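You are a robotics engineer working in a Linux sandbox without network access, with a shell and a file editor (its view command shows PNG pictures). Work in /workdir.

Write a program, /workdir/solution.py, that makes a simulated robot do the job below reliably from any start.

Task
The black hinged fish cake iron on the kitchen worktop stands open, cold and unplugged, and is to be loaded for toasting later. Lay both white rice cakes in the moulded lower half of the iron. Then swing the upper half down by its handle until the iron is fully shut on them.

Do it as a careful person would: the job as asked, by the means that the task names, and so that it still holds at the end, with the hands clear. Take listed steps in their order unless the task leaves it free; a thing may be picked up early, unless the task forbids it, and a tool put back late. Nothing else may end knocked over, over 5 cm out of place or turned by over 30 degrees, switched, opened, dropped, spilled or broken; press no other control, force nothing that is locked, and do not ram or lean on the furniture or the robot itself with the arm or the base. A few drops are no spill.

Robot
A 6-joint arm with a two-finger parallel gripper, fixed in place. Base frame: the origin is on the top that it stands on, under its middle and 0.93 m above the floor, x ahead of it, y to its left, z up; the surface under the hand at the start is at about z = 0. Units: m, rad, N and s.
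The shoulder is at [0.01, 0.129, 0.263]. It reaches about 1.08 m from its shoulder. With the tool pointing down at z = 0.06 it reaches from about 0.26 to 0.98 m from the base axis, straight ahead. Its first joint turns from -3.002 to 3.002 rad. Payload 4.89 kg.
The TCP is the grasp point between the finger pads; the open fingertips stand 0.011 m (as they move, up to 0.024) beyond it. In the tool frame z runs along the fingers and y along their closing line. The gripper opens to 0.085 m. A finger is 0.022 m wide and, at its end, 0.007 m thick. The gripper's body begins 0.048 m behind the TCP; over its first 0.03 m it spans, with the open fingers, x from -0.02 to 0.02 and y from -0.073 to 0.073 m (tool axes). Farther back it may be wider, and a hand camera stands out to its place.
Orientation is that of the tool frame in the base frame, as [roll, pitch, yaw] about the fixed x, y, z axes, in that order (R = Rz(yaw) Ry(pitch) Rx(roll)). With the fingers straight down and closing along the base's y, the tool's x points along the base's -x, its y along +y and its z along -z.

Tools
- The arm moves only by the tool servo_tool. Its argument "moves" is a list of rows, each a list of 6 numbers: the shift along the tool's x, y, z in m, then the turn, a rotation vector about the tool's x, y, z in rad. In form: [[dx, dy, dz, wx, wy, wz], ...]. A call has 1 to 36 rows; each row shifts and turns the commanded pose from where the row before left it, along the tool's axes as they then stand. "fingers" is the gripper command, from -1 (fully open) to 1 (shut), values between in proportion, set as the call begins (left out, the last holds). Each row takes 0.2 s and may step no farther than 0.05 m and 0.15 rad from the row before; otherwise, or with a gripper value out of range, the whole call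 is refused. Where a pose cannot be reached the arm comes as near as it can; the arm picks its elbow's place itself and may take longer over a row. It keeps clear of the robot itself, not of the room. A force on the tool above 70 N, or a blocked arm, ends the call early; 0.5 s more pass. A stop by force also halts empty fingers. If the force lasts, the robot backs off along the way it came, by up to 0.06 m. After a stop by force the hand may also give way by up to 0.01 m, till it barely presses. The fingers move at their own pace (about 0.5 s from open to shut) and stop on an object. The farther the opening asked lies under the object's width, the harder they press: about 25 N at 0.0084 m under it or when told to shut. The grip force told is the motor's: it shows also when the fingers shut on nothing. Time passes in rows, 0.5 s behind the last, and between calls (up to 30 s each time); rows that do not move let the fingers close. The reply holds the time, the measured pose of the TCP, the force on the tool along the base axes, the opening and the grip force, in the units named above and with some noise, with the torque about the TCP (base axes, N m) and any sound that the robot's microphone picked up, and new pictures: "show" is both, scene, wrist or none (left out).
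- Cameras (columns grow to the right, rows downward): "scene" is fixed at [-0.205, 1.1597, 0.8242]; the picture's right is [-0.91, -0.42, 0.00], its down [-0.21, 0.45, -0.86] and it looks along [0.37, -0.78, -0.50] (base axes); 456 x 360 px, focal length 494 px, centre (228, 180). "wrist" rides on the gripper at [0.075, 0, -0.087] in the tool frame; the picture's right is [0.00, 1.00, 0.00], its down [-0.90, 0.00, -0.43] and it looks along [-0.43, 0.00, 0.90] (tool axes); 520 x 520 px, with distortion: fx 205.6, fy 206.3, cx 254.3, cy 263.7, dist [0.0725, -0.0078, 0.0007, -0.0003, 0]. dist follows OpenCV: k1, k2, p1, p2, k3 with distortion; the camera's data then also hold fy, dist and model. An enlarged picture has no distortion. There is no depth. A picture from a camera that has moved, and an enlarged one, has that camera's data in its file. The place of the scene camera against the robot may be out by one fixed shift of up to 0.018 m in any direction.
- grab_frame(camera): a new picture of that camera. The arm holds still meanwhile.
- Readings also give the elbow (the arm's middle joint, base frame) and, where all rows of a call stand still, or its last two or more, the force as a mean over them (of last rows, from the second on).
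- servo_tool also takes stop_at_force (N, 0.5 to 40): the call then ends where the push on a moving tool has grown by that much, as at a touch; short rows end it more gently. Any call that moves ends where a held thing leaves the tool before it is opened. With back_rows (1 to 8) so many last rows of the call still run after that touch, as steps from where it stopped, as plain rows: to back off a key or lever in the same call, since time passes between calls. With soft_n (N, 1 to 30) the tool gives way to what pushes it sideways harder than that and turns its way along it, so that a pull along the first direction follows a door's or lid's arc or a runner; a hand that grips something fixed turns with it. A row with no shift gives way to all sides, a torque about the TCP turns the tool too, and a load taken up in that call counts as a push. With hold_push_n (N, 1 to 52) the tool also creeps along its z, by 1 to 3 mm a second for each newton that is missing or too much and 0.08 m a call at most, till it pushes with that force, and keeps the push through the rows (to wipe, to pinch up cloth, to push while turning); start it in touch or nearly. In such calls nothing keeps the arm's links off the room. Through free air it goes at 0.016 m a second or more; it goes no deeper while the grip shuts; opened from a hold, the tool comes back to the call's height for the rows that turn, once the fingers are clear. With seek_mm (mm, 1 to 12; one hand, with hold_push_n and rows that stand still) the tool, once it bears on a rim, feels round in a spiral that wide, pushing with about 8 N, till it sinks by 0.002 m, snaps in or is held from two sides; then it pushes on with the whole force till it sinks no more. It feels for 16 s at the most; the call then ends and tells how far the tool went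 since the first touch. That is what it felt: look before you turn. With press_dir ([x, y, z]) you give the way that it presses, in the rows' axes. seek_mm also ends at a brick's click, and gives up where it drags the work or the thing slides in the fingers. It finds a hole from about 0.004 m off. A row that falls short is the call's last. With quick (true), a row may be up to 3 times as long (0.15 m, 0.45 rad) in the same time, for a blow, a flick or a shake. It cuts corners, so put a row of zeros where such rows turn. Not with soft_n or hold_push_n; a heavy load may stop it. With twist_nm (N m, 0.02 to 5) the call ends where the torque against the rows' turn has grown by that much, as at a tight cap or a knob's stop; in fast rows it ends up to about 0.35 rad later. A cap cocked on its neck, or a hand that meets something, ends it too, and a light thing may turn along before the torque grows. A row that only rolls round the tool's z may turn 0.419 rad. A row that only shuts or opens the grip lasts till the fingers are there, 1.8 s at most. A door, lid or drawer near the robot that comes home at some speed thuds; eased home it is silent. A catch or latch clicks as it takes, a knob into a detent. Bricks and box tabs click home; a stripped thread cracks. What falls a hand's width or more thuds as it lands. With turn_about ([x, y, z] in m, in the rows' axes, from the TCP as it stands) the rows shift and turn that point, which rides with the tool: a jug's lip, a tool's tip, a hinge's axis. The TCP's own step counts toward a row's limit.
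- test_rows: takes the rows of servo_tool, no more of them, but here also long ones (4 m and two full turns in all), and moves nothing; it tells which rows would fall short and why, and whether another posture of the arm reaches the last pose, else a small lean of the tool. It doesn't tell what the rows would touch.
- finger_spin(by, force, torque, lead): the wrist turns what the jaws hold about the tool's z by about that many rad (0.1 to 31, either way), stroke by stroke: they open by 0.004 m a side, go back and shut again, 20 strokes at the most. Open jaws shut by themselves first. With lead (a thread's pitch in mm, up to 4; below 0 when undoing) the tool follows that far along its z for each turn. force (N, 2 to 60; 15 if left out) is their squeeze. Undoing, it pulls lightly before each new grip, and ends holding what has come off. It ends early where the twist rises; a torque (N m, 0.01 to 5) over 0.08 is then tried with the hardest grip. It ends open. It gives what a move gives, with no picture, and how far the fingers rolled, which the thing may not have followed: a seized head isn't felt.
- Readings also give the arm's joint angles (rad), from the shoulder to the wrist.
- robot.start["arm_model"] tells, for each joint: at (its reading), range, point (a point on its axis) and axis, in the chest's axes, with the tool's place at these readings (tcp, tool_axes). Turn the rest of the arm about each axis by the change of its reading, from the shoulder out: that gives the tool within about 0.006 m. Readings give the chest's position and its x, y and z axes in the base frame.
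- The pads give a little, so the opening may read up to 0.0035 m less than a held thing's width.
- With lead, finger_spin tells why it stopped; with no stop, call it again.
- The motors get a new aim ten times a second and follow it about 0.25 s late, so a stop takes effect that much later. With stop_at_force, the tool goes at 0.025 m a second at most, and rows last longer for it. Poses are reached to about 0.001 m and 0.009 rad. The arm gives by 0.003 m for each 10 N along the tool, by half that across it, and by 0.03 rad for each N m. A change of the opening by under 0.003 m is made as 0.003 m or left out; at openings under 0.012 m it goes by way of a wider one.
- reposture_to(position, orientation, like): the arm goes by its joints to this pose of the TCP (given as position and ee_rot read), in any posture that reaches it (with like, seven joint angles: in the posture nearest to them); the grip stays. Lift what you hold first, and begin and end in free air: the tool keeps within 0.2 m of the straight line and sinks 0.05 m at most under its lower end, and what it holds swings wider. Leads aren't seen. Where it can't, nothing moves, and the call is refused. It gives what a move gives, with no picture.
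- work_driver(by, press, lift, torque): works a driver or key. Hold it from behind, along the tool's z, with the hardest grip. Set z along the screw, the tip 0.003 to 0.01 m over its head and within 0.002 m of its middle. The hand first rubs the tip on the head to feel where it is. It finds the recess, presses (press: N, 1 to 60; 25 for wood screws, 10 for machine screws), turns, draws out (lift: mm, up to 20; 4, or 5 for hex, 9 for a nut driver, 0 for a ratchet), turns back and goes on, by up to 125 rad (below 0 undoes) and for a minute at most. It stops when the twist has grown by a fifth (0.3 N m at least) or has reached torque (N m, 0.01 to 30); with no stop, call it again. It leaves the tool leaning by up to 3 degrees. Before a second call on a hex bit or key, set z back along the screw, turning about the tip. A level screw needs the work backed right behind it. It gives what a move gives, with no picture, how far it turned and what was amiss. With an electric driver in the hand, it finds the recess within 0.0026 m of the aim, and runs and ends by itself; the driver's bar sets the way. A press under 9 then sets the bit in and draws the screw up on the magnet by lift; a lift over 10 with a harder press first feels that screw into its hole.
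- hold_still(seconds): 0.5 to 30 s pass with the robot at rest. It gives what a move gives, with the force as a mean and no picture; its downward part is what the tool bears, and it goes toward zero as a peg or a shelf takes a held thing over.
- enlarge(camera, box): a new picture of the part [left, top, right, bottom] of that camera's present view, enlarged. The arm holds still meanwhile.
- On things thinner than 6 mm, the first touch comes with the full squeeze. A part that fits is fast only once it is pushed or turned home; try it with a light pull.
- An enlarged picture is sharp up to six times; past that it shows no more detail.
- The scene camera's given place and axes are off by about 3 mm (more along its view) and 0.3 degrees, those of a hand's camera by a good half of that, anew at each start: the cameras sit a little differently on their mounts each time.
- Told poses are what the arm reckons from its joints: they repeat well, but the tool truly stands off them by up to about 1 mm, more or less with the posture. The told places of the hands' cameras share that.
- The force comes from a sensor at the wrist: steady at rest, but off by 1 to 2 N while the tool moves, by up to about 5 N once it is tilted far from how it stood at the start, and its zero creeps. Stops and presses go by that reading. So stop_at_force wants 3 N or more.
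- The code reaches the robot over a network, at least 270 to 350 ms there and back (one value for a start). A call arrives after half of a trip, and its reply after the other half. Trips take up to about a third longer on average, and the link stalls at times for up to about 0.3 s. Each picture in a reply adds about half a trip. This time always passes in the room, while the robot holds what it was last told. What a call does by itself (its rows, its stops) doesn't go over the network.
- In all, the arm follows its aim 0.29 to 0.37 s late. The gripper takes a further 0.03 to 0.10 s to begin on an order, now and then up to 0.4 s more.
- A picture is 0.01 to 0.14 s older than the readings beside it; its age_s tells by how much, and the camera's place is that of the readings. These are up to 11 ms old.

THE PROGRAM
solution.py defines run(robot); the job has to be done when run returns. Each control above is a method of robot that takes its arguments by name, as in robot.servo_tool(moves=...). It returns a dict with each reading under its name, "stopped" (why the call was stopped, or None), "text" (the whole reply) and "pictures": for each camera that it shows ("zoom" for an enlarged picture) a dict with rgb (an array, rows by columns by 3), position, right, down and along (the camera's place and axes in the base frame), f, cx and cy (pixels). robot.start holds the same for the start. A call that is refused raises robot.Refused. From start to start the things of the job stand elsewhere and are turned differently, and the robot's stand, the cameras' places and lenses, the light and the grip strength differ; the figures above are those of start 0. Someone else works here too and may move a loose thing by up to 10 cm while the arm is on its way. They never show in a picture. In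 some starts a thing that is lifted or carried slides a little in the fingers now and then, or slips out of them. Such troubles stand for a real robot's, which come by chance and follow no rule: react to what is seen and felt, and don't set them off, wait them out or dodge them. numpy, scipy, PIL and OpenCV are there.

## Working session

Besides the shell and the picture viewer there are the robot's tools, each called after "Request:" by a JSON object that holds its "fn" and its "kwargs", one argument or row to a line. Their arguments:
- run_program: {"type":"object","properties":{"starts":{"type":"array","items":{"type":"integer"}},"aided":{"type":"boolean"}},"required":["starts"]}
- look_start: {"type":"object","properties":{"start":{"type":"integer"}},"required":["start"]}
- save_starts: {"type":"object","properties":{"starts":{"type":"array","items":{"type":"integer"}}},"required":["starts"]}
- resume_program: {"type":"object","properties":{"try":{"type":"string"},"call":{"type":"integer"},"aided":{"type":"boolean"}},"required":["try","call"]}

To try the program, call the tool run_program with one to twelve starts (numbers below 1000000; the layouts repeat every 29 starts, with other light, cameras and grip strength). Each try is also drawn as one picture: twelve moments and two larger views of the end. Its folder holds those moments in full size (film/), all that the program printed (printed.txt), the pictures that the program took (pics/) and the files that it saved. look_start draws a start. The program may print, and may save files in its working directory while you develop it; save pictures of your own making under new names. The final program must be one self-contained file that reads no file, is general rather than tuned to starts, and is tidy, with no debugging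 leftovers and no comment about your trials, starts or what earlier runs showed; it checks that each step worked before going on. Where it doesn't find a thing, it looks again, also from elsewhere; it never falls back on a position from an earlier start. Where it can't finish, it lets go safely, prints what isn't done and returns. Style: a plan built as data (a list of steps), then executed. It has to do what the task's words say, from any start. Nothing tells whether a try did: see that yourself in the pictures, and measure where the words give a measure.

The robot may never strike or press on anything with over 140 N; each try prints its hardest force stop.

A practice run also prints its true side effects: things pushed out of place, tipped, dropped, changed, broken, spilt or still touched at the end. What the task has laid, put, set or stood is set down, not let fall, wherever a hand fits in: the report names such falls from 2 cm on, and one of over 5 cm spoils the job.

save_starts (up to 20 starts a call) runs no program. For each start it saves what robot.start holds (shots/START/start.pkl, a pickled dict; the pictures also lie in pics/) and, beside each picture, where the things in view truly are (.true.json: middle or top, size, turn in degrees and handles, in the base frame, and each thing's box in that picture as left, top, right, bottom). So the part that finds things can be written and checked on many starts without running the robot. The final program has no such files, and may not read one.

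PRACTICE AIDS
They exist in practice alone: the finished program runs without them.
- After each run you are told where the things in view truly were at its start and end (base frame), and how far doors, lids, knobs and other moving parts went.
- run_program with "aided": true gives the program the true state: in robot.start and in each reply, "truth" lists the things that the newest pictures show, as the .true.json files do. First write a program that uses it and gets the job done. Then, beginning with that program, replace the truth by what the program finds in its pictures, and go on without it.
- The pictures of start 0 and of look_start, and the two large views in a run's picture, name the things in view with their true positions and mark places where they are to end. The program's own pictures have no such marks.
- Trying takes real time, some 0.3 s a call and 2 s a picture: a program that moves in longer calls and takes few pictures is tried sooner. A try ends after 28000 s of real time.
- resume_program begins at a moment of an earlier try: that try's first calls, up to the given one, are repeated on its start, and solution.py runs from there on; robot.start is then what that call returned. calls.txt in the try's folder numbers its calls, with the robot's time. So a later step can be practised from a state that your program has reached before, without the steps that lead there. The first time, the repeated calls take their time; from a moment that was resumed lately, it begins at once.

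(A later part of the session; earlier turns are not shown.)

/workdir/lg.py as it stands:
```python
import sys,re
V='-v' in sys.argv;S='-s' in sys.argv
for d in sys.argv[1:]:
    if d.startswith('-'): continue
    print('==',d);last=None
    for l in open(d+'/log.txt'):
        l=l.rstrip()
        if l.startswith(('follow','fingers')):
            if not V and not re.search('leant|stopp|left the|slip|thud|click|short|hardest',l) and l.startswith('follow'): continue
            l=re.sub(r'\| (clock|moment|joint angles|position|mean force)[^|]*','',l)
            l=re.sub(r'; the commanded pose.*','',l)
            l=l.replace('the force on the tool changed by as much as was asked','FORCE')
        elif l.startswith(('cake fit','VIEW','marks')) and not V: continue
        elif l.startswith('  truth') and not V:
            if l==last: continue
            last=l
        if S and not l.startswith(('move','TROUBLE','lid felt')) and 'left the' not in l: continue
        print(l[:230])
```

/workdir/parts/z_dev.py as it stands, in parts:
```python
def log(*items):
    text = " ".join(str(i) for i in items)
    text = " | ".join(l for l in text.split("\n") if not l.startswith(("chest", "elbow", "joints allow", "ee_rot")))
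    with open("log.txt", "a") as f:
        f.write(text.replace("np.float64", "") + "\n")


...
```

```bash
cd /workdir && python lg.py -s runs/020_* | grep -v "lid felt" | sed 's/clock.*width/w/' | cut -c1-130; cat > chk.py <<'E'
"""Health summary of runs: hover supports, grip forces, wrist forces at grip, slides."""
import sys,re,ast,numpy as np
H=[];G=[];F=[];S=[];C=[];P=[]
for d in sys.argv[1:]:
    prev=None
    for l in open(d+'/log.txt'):
        if l.startswith('hover'):
            n=[float(x) for x in re.findall(r'-?\d+\.?\d*(?:e-?\d+)?',l.split('iron')[1])];H.append(n[2:6])
        if l.startswith('follow'):
            m=re.search(r'wrist_force: (\[.*?\])',l);prev=np.array(ast.literal_eval(m[1]))
        if l.startswith(('fingers 0.0544','fingers 0.0363','fingers 0.05 2','fingers 0.0529','fingers 0.0353')):
            G.append(float(re.search(r'grip_force: (\S+)',l)[1]));m=re.search(r'mean force: (\[.*?\])',l)
            if m: F.append(ast.literal_eval(m[1])[2]-prev[2])
        if l.startswith('in hand'):
            n=[float(x) for x in re.findall(r'-?\d+\.?\d*(?:e-?\d+)?',l)];S.append([n[0],1000*np.hypot(n[2],n[3]),1000*n[4]])
        if l.startswith('cakes'): C+= [float(x) for x in re.findall(r'\d\.\d+',l.rsplit('[',1)[1])]
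q=lambda a:np.percentile(a,[0,5,50,95,100],axis=0).round(3).T.tolist()
H=np.array(H);ok=(H[:,0]>0.45)&(H[:,2]<0.009)
print('hover ok',ok.sum(),q(H[ok]));print('hover rejected',H[~ok].tolist());print('grip',q(G),'dFz',q(F));print('in hand',q(S));print('survey',q(C))
E
python chk.py runs/019* runs/020*; grep -h "stand-off" runs/020*/log.txt | tr '\n' ' '
```

```text
== runs/020_start58
move (0.060,-0.180,0.008,44) L32 m2.2/1.1 >(-0.034,-0.000,0.046,90) c0.5
move (-0.052,-0.188,0.008,85) L40 m1.2/0.9 >(0.034,-0.001,0.046,90) tilt10 c1.2
== runs/020_start59
move (0.071,-0.148,0.008,90) W16 m1.1/1.8 >(0.071,-0.159,0.008,-45) c0.7
TROUBLE the rice cake is no longer where it was seen
move (0.058,-0.181,0.008,-89) L32 m1.1/1.1 >(-0.034,0.004,0.046,90) c0.5
move (-0.019,-0.180,0.008,-50) W24 m1.9/2.1 >(0.026,-0.180,0.008,90) c0.5
move (0.027,-0.179,0.008,89) L16 m1.4/1.2 >(0.034,0.003,0.046,90) c0.1
== runs/020_start60
move (0.105,-0.205,0.008,57) L32 m2.2/1.1 >(-0.036,-0.000,0.046,-90) c0.5
move (-0.037,-0.202,0.008,-13) W32 m1.7/2.0 >(0.031,-0.179,0.008,-67) c0.8
move (0.034,-0.184,0.008,-67) L16 m1.3/1.2 >(0.032,-0.000,0.046,90) c0.1
== runs/020_start68
move (-0.008,-0.162,0.008,59) L32 m1.5/1.1 >(-0.036,0.003,0.046,-90) c0.5
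move (0.072,-0.154,0.008,72) L24 roll5 m0.7/1.4 >(-0.030,-0.166,0.008,23) c1.9
follow 10 {'stop_at_force': 3} [0.0013 0.0084] w: 0.0548 | grip_force: 2.0 | stopped in row 10: the held thing left the tool
move (-0.031,-0.162,0.008,23) L24 m1.0/1.3 >(0.025,0.003,0.046,-90) c0.5
== runs/020_start71
move (0.015,-0.190,0.008,82) L32 m2.0/1.1 >(-0.034,-0.000,0.046,-90) c0.5
move (0.102,-0.202,0.008,49) L8 m2.5/1.1 >(0.034,0.000,0.046,-90) c0.0
== runs/020_start72
move (0.030,-0.154,0.008,50) L32 m1.2/1.1 >(-0.036,0.001,0.046,90) c0.5
move (0.092,-0.272,0.008,0) L16 m0.6/1.2 >(0.032,0.001,0.046,90) c0.9
== runs/020_start73
move (0.086,-0.183,0.008,-63) L32 m0.8/1.1 >(-0.033,0.004,0.046,90) c0.8
move (0.009,-0.173,0.008,-81) L24 m0.9/1.3 >(0.028,0.004,0.046,90) c0.7
TROUBLE the rice cake is no longer where it was seen
move (0.071,-0.173,0.008,-84) L8 m1.0/1.1 >(0.035,0.003,0.046,90) c0.1
== runs/020_start74
move (0.105,-0.203,0.008,-0) L32 m1.7/1.1 >(-0.034,0.001,0.046,90) c0.5
move (0.095,-0.271,0.008,-80) L8 m2.5/1.1 >(0.034,0.001,0.046,90) c0.0
== runs/020_start75
move (0.029,-0.140,0.008,-8) L32 m1.5/1.1 >(-0.033,0.002,0.046,-90) c0.5
move (0.085,-0.270,0.008,4) W16 m2.3/1.2 >(0.051,-0.180,0.008,45) c0.3
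follow 7 {} [0.0006 0.0053] w: 0.0364 | grip_force: 1.8 | stopped in row 7: the held thing left the tool
move (0.046,-0.182,0.008,45) L16 m2.3/1.2 >(0.035,0.002,0.046,-90) c0.1
== runs/020_start76
move (0.013,-0.174,0.008,88) L32 m1.1/1.1 >(-0.038,0.004,0.046,90) c0.5
move (0.102,-0.211,0.008,-11) L8 m2.1/1.2 >(0.030,0.004,0.046,90) c0.1
hover ok 46 [[0.63, 0.95, 1.0, 1.0, 1.0], [0.42, 1.0, 1.0, 1.0, 1.0], [0.0, 0.0, 0.002, 0.006, 0.007], [0.0, 0.0, 0.003, 0.01, 0.016]]
hover rejected [[0.37, 1.0, 0.0126, 0.0089], [0.31, 1.0, 0.0141, 0.0118], [0.26, 1.0, 0.0131, 0.0634]]
grip [1.2, 1.42, 2.0, 2.5, 3.1] dFz [-0.03, 0.742, 1.35, 1.896, 2.06]
in hand [[0.75, 0.766, 0.95, 1.0, 1.0], [0.1, 0.325, 1.616, 6.738, 8.31], [-8.7, -7.36, -2.2, 2.88, 4.9]]
survey [0.86, 0.95, 1.0, 1.0, 1.0]
stand-off [1.0175025  0.98193794] stand-off [1.0075924       nan] stand-off [1.002163  1.0361849] stand-off [1.0021015  0.98137933] stand-off [0.993279 1.021222] stand-off [1.038735  1.0562687] stand-off [0.9983315 1.0059302] stand-off [1.0104702 0.9860036] stand-off [1.0000437 1.0020368] stand-off [1.0012418 1.0146121] 
```

```bash
cd /workdir && ls && wc -l parts/* solution.py && cat build.sh && cat parts/a_head.py parts/b_arm.py
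```

```text
__pycache__
bexp.sh
build.sh
chk.py
dev.py
hov.pkl
kin.py
lg.py
lib0.py
mont.py
my
o1.txt
o2.txt
parts
parts_v1
pics
runs
shots
solution.py
start0
sub.py
summ.py
sur.pkl
t1.py
t10.py
t11.py
t12.py
t13.py
t14.py
t15.py
t16.py
t17.py
t18.py
t19.py
t2.py
t20.py
t21.py
t22.py
t23.py
t3.py
t4.py
t5.py
t6.py
t7.py
t8.py
t9.py
viz.py
   139 parts/a_head.py
   162 parts/b_arm.py
   385 parts/c_see.py
   363 parts/d_plan.py
   276 parts/e_job.py
    49 parts/exp1.py
    25 parts/exp2.py
    19 parts/exp3.py
    65 parts/exp4.py
    15 parts/exp5.py
    23 parts/exp6.py
    70 parts/z_dev.py
  1395 solution.py
  2986 total
cd /workdir/parts; cat a_head.py b_arm.py c_see.py d_plan.py e_job.py z_dev.py > ../solution.py; python -m py_compile ../solution.py
"""Lay two rice cakes in the open fish cake iron, then shut it by its handle.

Poses are 4 x 4 matrices in the base frame. The iron's own frame lies on the
worktop under the middle of the mould: x to the iron's front, y along its hinge.
A cake's frame has x along its length, y along its width, z through it.
"""
import contextlib
import copy
import functools
import itertools
from collections import Counter, namedtuple

import cv2
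import numpy as np
from scipy import ndimage
from scipy.spatial import ConvexHull
from scipy.spatial.transform import Rotation

X, Y, Z = np.eye(3)
CUBE = np.array(list(itertools.product((-1, 0, 1), repeat=3)))

# Shapes and sizes of the things (m).
CAKE_HALF = np.array([0.030, 0.020, 0.008])
CAKE_ROUNDING = 0.003
MOULD_FLOOR = 0.038
MOULD_HALF = 0.070
FISH_X = 0.034                                # the two fish lie this far before and behind the middle
MARKS = np.array([[0.1082, -0.0703, 0.041],    # red lamp
                  [0.1082, -0.0555, 0.041],    # green lamp
                  [0.1067, 0.0593, 0.045]])    # label on the button
HINGE = np.array([-0.095, 0.0, 0.070])
HANDLE = np.array([0.218, 0.0, 0.012])        # the bar's middle, in the lid's frame
HANDLE_RADIUS = 0.007
LID_STOP = np.radians(100)                    # how far the hinge opens
FULL_OPENING = 0.085


class Trouble(Exception):
    """A step did not work out this time."""


def require(condition, complaint):
    if not condition:
        raise Trouble(complaint)


# ---------------------------------------------------------------- geometry

def pose(position=(0, 0, 0), axes=np.eye(3)):
    result = np.eye(4)
    result[:3, :3], result[:3, 3] = axes, position
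    return result


def turn(axis, angle):
    return cv2.Rodrigues(np.asarray(axis, float) * angle)[0]


def turn_vector(axes):
    return Rotation.from_matrix(axes).as_rotvec()


def unit(v):
    return v / np.linalg.norm(v, axis=-1, keepdims=True)


def carry(frame, points):
    """Points given in a frame, in the frame's parent."""
    return np.asarray(points) @ frame[:3, :3].T + frame[:3, 3]


def local(frame, points):
    return (np.asarray(points) - frame[:3, 3]) @ frame[:3, :3]


def shifted(frame, shift):
    return pose(frame[:3, 3] + shift, frame[:3, :3])


def gap(a, b):
    """Distance and angle between two poses."""
    return (np.linalg.norm(a[:3, 3] - b[:3, 3]),
            np.linalg.norm(turn_vector(a[:3, :3].T @ b[:3, :3])))


def line(a, b, step, angle_step=0.12):
    """Poses on the straight way from a (left out) to b."""
    distance, angle = gap(a, b)
    count = max(1, int(np.ceil(max(distance / step, angle / angle_step))))
    spin = turn_vector(a[:3, :3].T @ b[:3, :3])
    return [pose(a[:3, 3] + t * (b[:3, 3] - a[:3, 3]), a[:3, :3] @ turn(spin, t))
            for t in np.arange(1, count + 1) / count]


class Box(namedtuple("Box", "frame half rounding", defaults=(0.0,))):
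    @classmethod
    def spanning(cls, frame, x, y, z):
        low, high = np.array([x, y, z], float).T
        return cls(frame @ pose((low + high) / 2), (high - low) / 2)

    def distance(self, points):
        beyond = np.abs(local(self.frame, points)) - self.half
        return np.linalg.norm(np.maximum(beyond, 0), axis=-1) + np.minimum(beyond.max(-1), 0)


def cake_box(cake):
    return Box(cake, CAKE_HALF, CAKE_ROUNDING)


def underside(cake):
    return cake[2, 3] - np.abs(cake[2, :3]) @ CAKE_HALF


def is_laid(iron, cake):
    """Whether a cake lies flat on the mould's floor, in its front or its rear half."""
    corners = local(iron, carry(cake, CUBE * (CAKE_HALF - CAKE_ROUNDING)))
    flat = abs(cake[2, 2]) > np.cos(np.radians(9)) and abs(underside(cake) - MOULD_FLOOR) < 0.007
    in_one_half = corners[:, 0].min() > -0.012 or corners[:, 0].max() < 0.012
    return flat and in_one_half and np.abs(corners[:, :2]).max() < MOULD_HALF + 0.002


def lid_frame(iron, angle):
    return iron @ pose(HINGE, turn(Y, -angle))


def iron_solids(iron, angle):
    """Boxes that enclose the iron, with its lid at this angle."""
    lid, inner, outer = lid_frame(iron, angle), MOULD_HALF, 0.090
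    return [
        Box.spanning(iron, (-0.105, 0.125), (-0.1, 0.1), (0, MOULD_FLOOR)),
        Box.spanning(iron, (outer, 0.125), (-0.1, 0.1), (0, 0.046)),
        Box.spanning(iron, (inner, outer), (-outer, outer), (0, 0.066)),
        Box.spanning(iron, (-0.105, -inner), (-outer, outer), (0, 0.070)),
        Box.spanning(iron, (-outer, outer), (inner, outer), (0, 0.066)),
        Box.spanning(iron, (-outer, outer), (-outer, -inner), (0, 0.066)),
        Box.spanning(lid, (0.0, 0.188), (-0.1, 0.1), (-0.004, 0.030)),
        Box.spanning(lid, (0.188, 0.226), (-0.052, 0.052), (0.005, 0.019)),
    ]


# ---------------------------------------------------------------- the robot

def tip_reach(opening):
    """How far the fingertips stand beyond the TCP; they swing on links."""
    return np.sqrt(0.0575 ** 2 - (opening / 2 - 0.0057) ** 2) - 0.033


def finger_command(opening):
    return float(np.clip(1 - 2 * opening / FULL_OPENING, -1, 1))


@functools.lru_cache(maxsize=32)
def hand_balls(opening):
    """The gripper and its camera as rows of (x, y, z, radius) in the tool frame."""
    tip, half = tip_reach(opening), opening / 2
    finger = [(x, half + 0.004, tip - back, 0.004)
              for x in (-0.008, 0, 0.008) for back in (0.004, 0.011, 0.018)]
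    finger += [(x, half + out, tip - back, radius) for x in (-0.006, 0.006)
               for out, back, radius in ((0.006, 0.026, 0.007), (0.010, 0.036, 0.009),
                                         (0.022, 0.050, 0.010))]
    finger += [(x, y, z, 0.012) for x in (-0.008, 0.008)
               for y, z in ((0.047 + half / 3, -0.060), (0.050 + half / 5, -0.080),
                            (0.015 + half / 2, -0.050))]
    body = [(0, 0, -0.075, 0.028), (0, 0, -0.105, 0.044), (0, 0, -0.145, 0.046),
            (0.050, 0, -0.120, 0.022), (0.080, 0, -0.098, 0.032)]
    return np.array(finger + [(x, -y, z, r) for x, y, z, r in finger] + body)


class Kinematics:
    def __init__(self, start):
        model = start["arm_model"]
        chest = pose(start["chest position"], np.transpose(start["chest axes"]))
        self.used = [i for i, axis in enumerate(model["axis"]) if np.any(axis)]
        self.zero = np.array(model["at"])[self.used]
        self.low, self.high = np.array(model["range"])[self.used].T
        points = carry(chest, np.array(model["point"])[self.used])
        axes = unit(np.array(model["axis"])[self.used]) @ chest[:3, :3].T
        self.lines = np.stack([np.c_[points, np.ones(len(points))], np.c_[axes, np.zeros(len(axes))]], -1)
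        self.twists = np.zeros((len(axes), 4, 4))
        self.twists[:, :3, :3] = np.cross(np.eye(3), axes[:, None])
        self.twists[:, :3, 3] = np.cross(points, axes)
        tool_axes = Rotation.from_matrix(np.transpose(model["tool_axes"])).as_matrix()
        self.tool = chest @ pose(model["tcp"], tool_axes)

    def forward(self, joints):
        """The tool's pose, and a point and the direction of each joint's axis."""
        angles = (joints - self.zero)[:, None, None]
        spins = np.eye(4) + np.sin(angles) * self.twists + (1 - np.cos(angles)) * self.twists @ self.twists
        frames = np.array(list(itertools.accumulate(spins, np.matmul)))
        lines = frames @ self.lines
        return frames[-1] @ self.tool, lines[:, :3, 0], lines[:, :3, 1]

    def inverse(self, target, joints):
        """Joint angles for a tool pose, in the posture of the given ones; or None."""
        joints = np.array(joints)
        for _ in range(25):
            tool, points, axes = self.forward(joints)
            error = np.concatenate([target[:3, 3] - tool[:3, 3],
                                    cv2.Rodrigues(target[:3, :3] @ tool[:3, :3].T)[0][:, 0]])
            if np.abs(error).max() < 1e-4:
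                joints[-1] = (joints[-1] + np.pi) % (2 * np.pi) - np.pi
                inside = (joints > self.low + 0.05) & (joints < self.high - 0.05)
                return joints if inside.all() else None
            jacobian = np.hstack([np.cross(axes, tool[:3, 3] - points), axes]).T
            step = np.linalg.solve(jacobian.T @ jacobian + 1e-6 * np.eye(len(joints)), jacobian.T @ error)
            joints += step / max(1, np.abs(step[:-1]).max() / 0.5)
        return None

    def link_balls(self, joints):
        """The forearm and the wrist as rows of (x, y, z, radius)."""
        tool, points, axes = self.forward(joints)
        elbow, first, second = points[2:5]
        centre = second + axes[4] * ((tool[:3, 3] - second) @ axes[4])
        links = [(elbow, first, (0, 0.3), 0.062), (elbow, first, (0.3, 1), 0.046),
                 (first, second, (-0.16, 1), 0.045), (second, centre, (-0.1, 1.1), 0.045),
                 (centre, tool[:3, 3], (-0.08, 0.3), 0.046)]
        return np.vstack([[*a, radius] + np.outer(np.linspace(*span, 9), [*(b - a), 0])
                          for a, b, span, radius in links])


class Arm:
    """Moves the robot through lists of tool poses and keeps its latest readings."""

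    def __init__(self, robot):
        self.robot = robot
        self.kinematics = Kinematics(robot.start)
        self.reading = robot.start
        self.aim = self.tool

    @property
    def tool(self):
        axes = Rotation.from_euler("xyz", self.reading["ee_rot"]).as_matrix()
        return pose(self.reading["position"], axes)

    @property
    def joints(self):
        return np.array(self.reading["joint angles"])[self.kinematics.used]

    @property
    def opening(self):
        return self.reading["width"]

    def rows(self, poses):
        steps = [np.linalg.inv(a) @ b for a, b in zip([self.aim] + poses, poses)]
        return [np.r_[s[:3, 3], turn_vector(s[:3, :3])].tolist() for s in steps]

    def can_follow(self, poses):
        sparse = poses[::-int(np.ceil(len(poses) / 36))][::-1]
        return "fall short" not in self.robot.test_rows(moves=self.rows(sparse))["text"]

    def follow(self, poses, **options):
        """Go through the poses; False if a touch, a loss or a limit ended the move early."""
        poses = line(self.aim, poses[0], 0.048, 0.14) + poses[1:]
        for first in range(0, len(poses), 36):
            part = poses[first:first + 36]
            self.reading = self.robot.servo_tool(moves=self.rows(part), **options)
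            distance, angle = gap(self.tool, part[-1])
            log("follow", len(part), options, np.round([distance, angle], 4), self.reading["text"])
            on_aim = not self.reading["stopped"] and distance < 0.0025 and angle < 0.02
            self.aim = part[-1] if on_aim else self.tool
            if self.reading["stopped"] or distance > 0.01 or angle > 0.06:
                return False
        return True

    def straight(self, target, step=0.02, **options):
        return self.follow(line(self.aim, target, step), **options)

    def set_fingers(self, opening):
        self.reading = self.robot.servo_tool(moves=[[0.0] * 6] * 4,
                                             fingers=finger_command(opening))
        log("fingers", round(opening, 4), self.reading["text"])
        if self.reading["stopped"]:
            self.reading = self.robot.hold_still(seconds=0.5)
            self.aim = self.tool

    def grips_with(self, force):
        """Whether the grip is this firm. Its reading is noisy, so a low one is taken again."""
        for _ in range(2):
            if self.reading["grip_force"] < force:
                self.reading = self.robot.hold_still(seconds=0.5)
                log("again", self.reading["grip_force"], self.reading["width"])
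        return self.reading["grip_force"] >= force

    def view(self, camera="wrist"):
        picture = self.robot.grab_frame(camera=camera)["pictures"][camera]
        return View(picture, self.body())

    def close_up(self, camera, view, middle, half):
        """An enlarged view of a place, of which this camera has just given a whole view."""
        size = np.array(view.light.shape[::-1])
        reach = np.minimum(half / view.pixel_size(middle) * size / size.min(), size / 2)
        centre = np.clip(np.nan_to_num(view.pixels(middle)), reach, size - reach)
        box = np.r_[centre - reach, centre + reach].astype(int).tolist()
        return View(self.robot.enlarge(camera=camera, box=box)["pictures"]["zoom"], self.body())

    def body(self):
        """The hand and the forearm as balls, where they now are."""
        hand = hand_balls(self.opening)
        return np.vstack([np.c_[carry(self.tool, hand[:, :3]), hand[:, 3]],
                          self.kinematics.link_balls(self.joints)])
```

```bash
cd /workdir && cat parts/c_see.py
```

```text
# ---------------------------------------------------------------- seeing

class View:
    """One picture with its camera. What the robot's own body hides reads as NaN."""

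    def __init__(self, picture, body):
        self.eye = np.asarray(picture["position"], float)
        self.axes = np.array([picture[name] for name in ("right", "down", "along")], float)
        self.focal = np.array([picture["f"], picture.get("fy", picture["f"])])
        self.middle = np.array([picture["cx"], picture["cy"]]) - 0.5
        self.distortion = picture.get("dist", np.zeros(5))
        self.rgb = cv2.GaussianBlur(np.asarray(picture["rgb"], np.float32), (0, 0), 0.7)
        self.light = np.sqrt(self.rgb.mean(2) + 4)
        self.light /= np.percentile(self.light, 99)
        self.light[self.covered_by(body)] = np.nan

    def covered_by(self, balls):
        rows, columns = self.light.shape
        pixels = np.mgrid[:columns:2, :rows:2].T.astype(float) + 0.5
        flat = cv2.undistortPoints(((pixels - self.middle) / self.focal).reshape(-1, 1, 2),
                                   np.eye(3), np.asarray(self.distortion, float))
        rays = unit(np.c_[flat[:, 0], np.ones(len(flat))]) @ self.axes
        covered = np.zeros(len(rays), bool)
        for centre, radius in zip(balls[:, :3] - self.eye, balls[:, 3] + 0.002):
            if centre @ centre > radius ** 2:
                covered |= rays @ centre > np.sqrt(centre @ centre - radius ** 2)
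        return covered.reshape(pixels.shape[:2]).repeat(2, 0).repeat(2, 1)[:rows, :columns]

    def pixel_size(self, point):
        return max((point - self.eye) @ self.axes[2], 0.05) / self.focal[0]

    def pixels(self, points):
        x, y, z = np.moveaxis((points - self.eye) @ self.axes.T, -1, 0)
        z = np.where((z > 0.005) & (np.hypot(x, y) < 2.4 * z), z, np.nan)
        x, y = x / z, y / z
        k1, k2, p1, p2, k3 = self.distortion
        r2 = x * x + y * y
        gain = 1 + r2 * (k1 + r2 * (k2 + r2 * k3))
        bent = np.stack([x * gain + 2 * p1 * x * y + p2 * (r2 + 2 * x * x),
                         y * gain + 2 * p2 * x * y + p1 * (r2 + 2 * y * y)], -1)
        return self.middle + self.focal * bent

    def sample(self, points, image=None):
        """The picture's values (by default its lightness, white being 1) at points in space."""
        columns, rows = np.moveaxis(np.nan_to_num(self.pixels(points), nan=-9), -1, 0)
        return ndimage.map_coordinates(self.light if image is None else image, [rows, columns],
                                       order=1, cval=np.nan)

    def blocked(self, points, solids):
        """Which points lie behind or in one of the boxes."""
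        hidden = np.zeros(len(points), bool)
        for box in solids:
            eye = local(box.frame, self.eye)
            ray = local(box.frame, points) - eye + 1e-9
            planes = np.array([(-box.half - eye) / ray, (box.half - eye) / ray])
            enters, leaves = planes.min(0).max(1), planes.max(0).min(1)
            hidden |= (enters < leaves) & (enters < 0.99) & (leaves > 0)
        return hidden


class Grid:
    """A square raster over the worktop."""

    def __init__(self, middle, half, cell):
        self.cell = cell
        steps = np.arange(-half, half, cell)
        self.corner = np.asarray(middle[:2]) - half
        self.xy = np.stack(np.meshgrid(middle[0] + steps, middle[1] + steps, indexing="ij"), -1)

    def points(self, height):
        return np.dstack([self.xy, np.full(self.xy.shape[:2], height)])

    def lookup(self, image, points):
        return ndimage.map_coordinates(image, ((points[:, :2] - self.corner) / self.cell).T,
                                       order=1, mode="nearest")

    def around(self, image, offsets):
        """For each offset (m), the image as read that far from every cell."""
        steps = np.round(np.asarray(offsets)[:, :2] / self.cell).astype(int)
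        pad, size = np.abs(steps).max(), len(image)
        padded = np.pad(image, pad, constant_values=np.nan)
        return np.array([padded[pad + i:pad + i + size, pad + j:pad + j + size] for i, j in steps])

    def peaks(self, score, apart, count):
        """Cells of the highest local maxima."""
        score = np.nan_to_num(score, nan=-np.inf)
        top = np.isfinite(score) & (score == ndimage.maximum_filter(score, int(apart / self.cell) * 2 + 1))
        return sorted(map(tuple, np.argwhere(top)), key=lambda cell: -score[cell])[:count]


def known_mean(values, axis=0, share=0.5):
    """The mean of what is not NaN; NaN where less than that share is known."""
    known = np.isfinite(values).sum(axis)
    mean = np.nansum(values, axis) / np.maximum(known, 1)
    return np.where(known >= share * values.shape[axis], mean, np.nan)


def silhouette(box, eye, spacing):
    """Points on the outline of a rounded box as seen from a place, and their outward normals."""
    inner, seen_from = box.half - box.rounding, local(box.frame, eye)
    points, normals = [np.zeros((0, 3))], [np.zeros((0, 3))]
    for k, (a, b) in itertools.product(range(3), itertools.product((-1, 1), repeat=2)):
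        i, j = (k + 1) % 3, (k + 2) % 3
        if (a * seen_from[i] > inner[i]) == (b * seen_from[j] > inner[j]):
            continue
        count = int(round(2 * inner[k] / spacing))
        edge = np.zeros((count, 3))
        edge[:, i], edge[:, j] = a * inner[i], b * inner[j]
        edge[:, k] = inner[k] * ((2 * np.arange(count) + 1) / max(count, 1) - 1)
        normal = unit(np.cross(np.eye(3)[k], edge - seen_from))
        normal *= np.sign((normal * edge).sum(1))[:, None]
        points.append(edge + box.rounding * normal)
        normals.append(normal)
    return carry(box.frame, np.vstack(points)), np.vstack(normals) @ box.frame[:3, :3].T


def find_edges(view, points, normals, reach, pixel, sign):
    """Offsets along the normals to the best edge, and its contrast; sign +1: lighter outside."""
    count = int(3 * reach / pixel) + 5
    offsets = np.arange(-count, count + 1) * pixel / 3
    light = view.sample(points[:, None] + offsets[:, None] * normals[:, None]) ** 2
    rise = sign * (light[:, 8:] - light[:, :-8])
    offsets = offsets[4:-4]
    best = np.nan_to_num(rise * (1 - 0.3 * (offsets / offsets[-1]) ** 2)).argmax(1)
    rows = np.arange(len(points))
    contrast = rise[rows, best] / np.fmax(light[rows, best], light[rows, best + 8])
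    return offsets[best], np.where(np.isfinite(light).all(1), contrast, np.nan)


Fit = namedtuple("Fit", "frame support seen")


def fit_outline(views, frame, outline, sign, freedom, reaches):
    """Move a frame until outline(frame, view) lies on edges in all the views.

    The columns of freedom are the motions allowed (shift, turn), each of a likely size.
    The fit's support is the share of the outline in view that has an edge on it.
    """
    moved = np.zeros(freedom.shape[1])
    for reach in reaches:
        found = []
        for view in views:
            points, normals = outline(frame, view)
            slopes = np.c_[normals, np.cross(points - frame[:3, 3], normals)] @ freedom
            pixel = view.pixel_size(frame[:3, 3])
            edges = find_edges(view, points, normals, max(reach, 2.5 * pixel), pixel, sign)
            found.append(np.column_stack([*edges, np.full(len(points), pixel), slopes]))
        found = np.vstack(found)
        whole, found = len(found), found[np.isfinite(found[:, 1])]
        if len(found) < 8:
            return Fit(frame, 0.0, 0.0)
        (offsets, contrast, pixel), slopes = found[:, :3].T, found[:, 3:]
        step = np.zeros_like(moved)
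        for _ in range(4):
            miss = (offsets - slopes @ step) / (0.3 * reach)
            weights = np.clip(contrast / 0.28, 0, 1) / (1 + miss ** 2) / (0.6 * reach) ** 2
            step = np.linalg.solve(slopes.T * weights @ slopes + np.eye(len(step)),
                                   slopes.T * weights @ offsets - moved)
        moved += step
        shift, spin = np.split(freedom @ step, 2)
        frame = pose(frame[:3, 3] + shift, turn(spin, 1) @ frame[:3, :3])
    on_edge = np.clip(contrast / 0.15, 0, 1) * (np.abs(offsets - slopes @ step) < 0.0009 + 0.6 * pixel)
    return Fit(frame, on_edge.mean(), len(found) / whole)


def dark_slabs(views, count):
    """Poses at which something like the iron's base lies: dark, with lighter worktop on three sides."""
    grid = Grid((0, 0), 1.1, 0.008)
    along_side, across = np.linspace(-0.07, 0.11, 7), np.linspace(-0.08, 0.08, 6)
    sides = [(np.array([(x, y * 0.084, 0) for x in along_side]), y * 0.03 * Y) for y in (-1, 1)]
    sides.append((np.array([(0.109, y, 0) for y in across]), 0.03 * X))
    mould = np.array(list(itertools.product(np.linspace(-0.06, 0.06, 4), repeat=2)))
    yaws = np.radians(np.arange(0, 360, 5))
    scores = np.zeros((len(yaws), *grid.xy.shape[:2]), np.float32)
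    for view in views:
        low, slab, high = (view.sample(grid.points(z)).astype(np.float32) for z in (0, 0.025, 0.05))
        outside = np.maximum(low, high)
        for score, yaw in zip(scores, yaws):
            spin = turn(Z, yaw).T
            dark = known_mean(grid.around(slab, mould @ spin[:2]))
            score += np.nan_to_num(np.clip(0.5 - dark, -0.5, 0.15)) * 2
            for inner, out in sides:
                rise = (grid.around(outside, (inner + out) @ spin)
                        - np.fmax(grid.around(slab, inner @ spin), dark))
                score += np.nan_to_num(known_mean(np.clip(rise, -0.1, 0.25)))
    best = np.where(np.linalg.norm(grid.xy, axis=-1) > 0.25, scores.max(0), np.nan)
    return [pose((*grid.xy[cell], 0), turn(Z, yaws[scores[:, cell[0], cell[1]].argmax()]))
            for cell in grid.peaks(best, 0.06, count)]


def blobs(view, grid, height, image, count):
    """The strongest small spots of an image on a level plane: places and strengths."""
    values = view.sample(grid.points(height), image)
    known = np.isfinite(values) & np.isfinite(view.sample(grid.points(height)))

    def blurred(size):
        weight = ndimage.gaussian_filter(known.astype(float), size / grid.cell)
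        return ndimage.gaussian_filter(np.where(known, values, 0), size / grid.cell) / (weight + 1e-9)

    strength = np.where(known, blurred(0.003) - blurred(0.008), 0)
    found = []
    for i, j in grid.peaks(strength, 0.008, count):
        patch = np.s_[max(i - 10, 0):i + 11, max(j - 10, 0):j + 11]
        weight = np.maximum(strength[patch] - 0.5 * strength[i, j], 0) + 1e-12
        found.append((np.tensordot(weight, grid.xy[patch], 2) / weight.sum(), strength[i, j]))
    return found


def iron_by_marks(view, near, within):
    """The iron's pose from its red lamp, green lamp and white label; None if they don't show."""
    grid = Grid(near, within + 0.14, 0.001)
    red, green = view.rgb[..., 0], view.rgb[..., 1]
    redness = (red - green) / (red + green + 20)
    candidates = [[blob for blob in blobs(view, grid, mark[2], image, count) if blob[1] > 0.03]
                  for mark, image, count in zip(MARKS, (redness, -redness, view.light ** 2), (15, 15, 80))]
    model = MARKS[:, :2] @ (1, 1j)
    centred = model - model.mean()
    best, best_score = None, 0
    for at_red, at_green in itertools.product(*candidates[:2]):
        for at_label in candidates[2] if np.linalg.norm(at_red[0] - at_green[0]) < 0.02 else []:
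            places, strengths = zip(at_red, at_green, at_label)
            places = np.dot(places, (1, 1j))
            gain = np.vdot(centred, places) / np.vdot(centred, centred)
            miss = np.abs(places - places.mean() - gain * centred).max()
            origin = places.mean() - gain / abs(gain) * model.mean()
            score = np.prod(strengths) * np.exp(-(miss / 0.001) ** 2)
            fits = miss < 0.0015 and abs(abs(gain) - 1) < 0.04 and abs(origin - complex(*near[:2])) < within
            if fits and score > best_score:
                best, best_score = pose((origin.real, origin.imag, 0), turn(Z, np.angle(gain))), score
            if fits: log("marks", np.round(strengths, 3), round(miss * 1000, 2), round(abs(gain), 3), iron_error(pose((origin.real, origin.imag, 0), turn(Z, np.angle(gain)))))
    return best


def cake_seeds(views, middle, half, count):
    """Places where something of a cake's size is lighter than what is around it."""
    grid = Grid(middle, half, 0.004)
    angles = np.linspace(0, 2 * np.pi, 16, endpoint=False)
    ring = np.c_[np.cos(angles), np.sin(angles)]
    heights, scores = (0.012, 0.03, 0.05, 0.07), []
    for height in heights:
        responses = []
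        for view in views:
            light = view.sample(grid.points(height))
            core = grid.around(light, np.vstack([0.009 * ring[::2], [(0, 0)]])).min(0)
            rise = np.clip(core - grid.around(light, 0.044 * ring), -0.05, 0.25)
            responses.append(known_mean(rise) * np.clip(core, 0, 0.9) ** 2)
        scores.append(np.nansum(responses, 0))
    best = ndimage.gaussian_filter(np.max(scores, 0), 1.0)
    return [np.r_[grid.xy[cell], heights[np.argmax([score[cell] for score in scores])]]
            for cell in grid.peaks(best, 0.016, count) if best[cell] > 0.02]


def cake_outline(solids):
    def outline(cake, view):
        points, normals = silhouette(cake_box(cake), view.eye, 0.005)
        keep = ~view.blocked(points, solids)
        return points[keep], normals[keep]
    return outline


def is_white(views, cake):
    """Whether a cake at this pose would be evenly light and colourless."""
    spots = carry(cake, np.array(list(itertools.product((-1, 0, 1), (-1, 0, 1), (0,)))) * CAKE_HALF * 0.5)
    lights, tints = [], []
    for view in views:
        light = view.sample(spots)
        if np.isfinite(light).sum() >= 5:
            colour = [np.nanmean(view.sample(spots, view.rgb[..., k])) for k in range(3)]
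            lights.append(np.nanpercentile(light, 25))
            tints.append(1 - min(colour) / max(colour))
    return bool(lights) and np.median(lights) > 0.72 and np.median(tints) < 0.3


def fit_cake(views, guess, solids, flat, reaches=(0.012, 0.009, 0.006, 0.004, 0.003, 0.003)):
    """Fit a cake's pose. A flat fit keeps the guess's height and tilt."""
    freedom = np.diag([0.02, 0.02, 0.01, 0.15, 0.15, 0.5])[:, [0, 1, 5] if flat else slice(None)]
    fit = fit_outline(views, guess, cake_outline(solids), -1, freedom, reaches)
    return fit._replace(support=fit.support * min(1, 0.4 + fit.seen))


def refit_cake(view, guess, solids):
    """A flat fit close to a guess; the narrow searches keep a shaded side from passing for the outline."""
    fits = [fit_cake([view], shifted(guess, 0.004 * shift), solids, True, (0.003, 0.003, 0.002))
            for shift in CUBE[CUBE[:, 2] == 0]]
    return max(fit_cake([view], guess, solids, True), *fits,
               key=lambda fit: fit.support - 5 * gap(fit.frame, guess)[0])


def floor_under(iron, position):
    return MOULD_FLOOR if np.abs(local(iron, position)[:2]).max() < MOULD_HALF else 0.0


def settled(iron, cake):
    """A fitted cake levelled if it is nearly level, and put on the floor that it nearly touches."""
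    face = np.abs(cake[2, :3]).argmax()
    up = cake[:3, face] * np.sign(cake[2, face])
    if up[2] > np.cos(np.radians(9)):
        cake = pose(cake[:3, 3], turn(np.cross(up, Z), 1) @ cake[:3, :3])
    aloft = underside(cake) - floor_under(iron, cake[:3, 3])
    return shifted(cake, -aloft * Z) if aloft < 0.007 else cake


def reconciled(views, cake, solids):
    """A fit to each view by itself, as they disagree by millimetres. The nearest good one errs least."""
    fits = [refit_cake(view, cake, solids) for view in views]
    _, supports, seen = zip(*fits)
    distances = np.linalg.norm([view.eye - cake[:3, 3] for view in views], axis=1)
    return fits[np.argmax(supports - 3 * distances)]._replace(support=np.dot(supports, seen) / max(sum(seen), 0.1))


def cake_at(views, seed, iron, solids):
    """The best fit near a seed: lying flat if that explains the views, else in any attitude."""
    def best_from(guesses, flat):
        fits = [fit_cake(views, guess, solids, flat) for guess in guesses]
        return max(fits, key=lambda fit: fit.support).frame

    spins = [turn(Z, yaw) for yaw in np.radians(np.arange(0, 180, 30))]
    level = np.r_[seed[:2], floor_under(iron, seed) + CAKE_HALF[2]]
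    lying = reconciled(views, best_from([pose(level, spin) for spin in spins], True), solids)
    if lying.support > 0.92 or len(views) == 1:
        return lying
    attitudes = [turn(axis, np.radians(angle)) for axis, angle in
                 ((X, 0), (X, 90), (X, 40), (X, -40), (Y, 30), (Y, -30), (Y, 90))]
    rough = best_from([pose(seed, spin @ attitude) for spin in spins for attitude in attitudes], False)
    free = reconciled(views, settled(iron, best_from([rough], False)), solids)
    return free if free.support > lying.support + 0.08 else lying


def slide_in(view, tool, load):
    """How far a held cake is seen to have slid between the pads; it may have pivoted there too."""
    freedom = np.kron(np.eye(2), tool[:3, :3]) * [0.01, 0.002, 0.005, 0.08, 0.15, 0.12]
    held = tool @ load
    fits = [fit_outline([view], pose(held[:3, 3], turn(tool[:3, 1], pivot) @ held[:3, :3]),
                        cake_outline([]), -1, freedom, (0.012, 0.008, 0.005, 0.003, 0.002))
            for pivot in np.radians([0, 25, -25])]
    fit = max(fits, key=lambda fit: fit.support - 0.1 * gap(fit.frame, held)[1])
    log("in hand", np.round(fit[1:], 2), "slide", (fit.frame[:3, 3] - held[:3, 3]).round(4), cake_words(IRON0, fit.frame), np.round([f.support for f in fits], 2))
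    return (fit.frame[:3, 3] - held[:3, 3]) * (fit.support > 0.6)


def find_cakes(views, room):
    """Fits of up to two cakes in and around the iron, the surest first."""
    solids = [box._replace(half=box.half - 0.002) for box in room.solids]
    fits = []
    for seed in cake_seeds(views, room.iron[:3, 3], 0.45, 7):
        if sum(fit.support > 0.82 for fit in fits) >= 2:
            break
        if any(cake_box(fit.frame).distance(seed) < 0.003 for fit in fits):
            continue
        fit = cake_at(views, seed, room.iron, solids)
        log("cake fit", np.round(local(room.iron, seed), 3), np.round(local(room.iron, fit.frame[:3, 3]), 4), np.round(fit[1:], 2), is_white(views, fit.frame))
        if fit.support > 0.55 and is_white(views, fit.frame):
            fits.append(fit)
    distinct = []
    for fit in sorted(fits, key=lambda fit: -fit.support):
        if all(cake_box(other.frame).distance(fit.frame[:3, 3]) > 0.005 for other in distinct):
            distinct.append(fit)
    return distinct[:2]


class Clutter:
    """Dark things on the worktop other than the iron: thick ones count as tall, thin as cords."""

    TALL, CORD = 0.185, 0.007

    def __init__(self, views, iron, cakes):
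        self.grid = grid = Grid(iron[:3, 3], 0.6, 0.002)
        floor = grid.points(0.002)
        inside = local(iron, floor)
        off_iron = Box.spanning(np.eye(4), (-0.16, 0.125), (-0.1, 0.1), (-1, 1)).distance(inside)
        beside = (off_iron > 0.02) & (off_iron < 0.08) & (np.abs(inside[..., 0]) < 0.08)
        lights = np.array([view.sample(floor) for view in views])
        lights /= np.array([np.nanmedian(light[beside]) for light in lights])[:, None, None]
        shaded = [off_iron < 0.022] + [cake_box(cake).distance(floor) < 0.014 for cake in cakes]
        dark = (np.fmax.reduce(lights) < 0.68) & ~np.any(shaded, axis=0)
        disc = cv2.getStructuringElement(cv2.MORPH_ELLIPSE, (9, 9))
        thick = cv2.morphologyEx(dark.astype(np.uint8), cv2.MORPH_OPEN, disc) > 0
        self.layers = [(grid.cell * ndimage.distance_transform_edt(~mask), height)
                       for mask, height in ((thick, self.TALL), (dark, self.CORD)) if mask.any()]

    def distance(self, points):
        return np.min([np.hypot(self.grid.lookup(beside, points), np.maximum(points[:, 2] - top, 0))
                       for beside, top in self.layers] + [np.ones(len(points))], axis=0)
```

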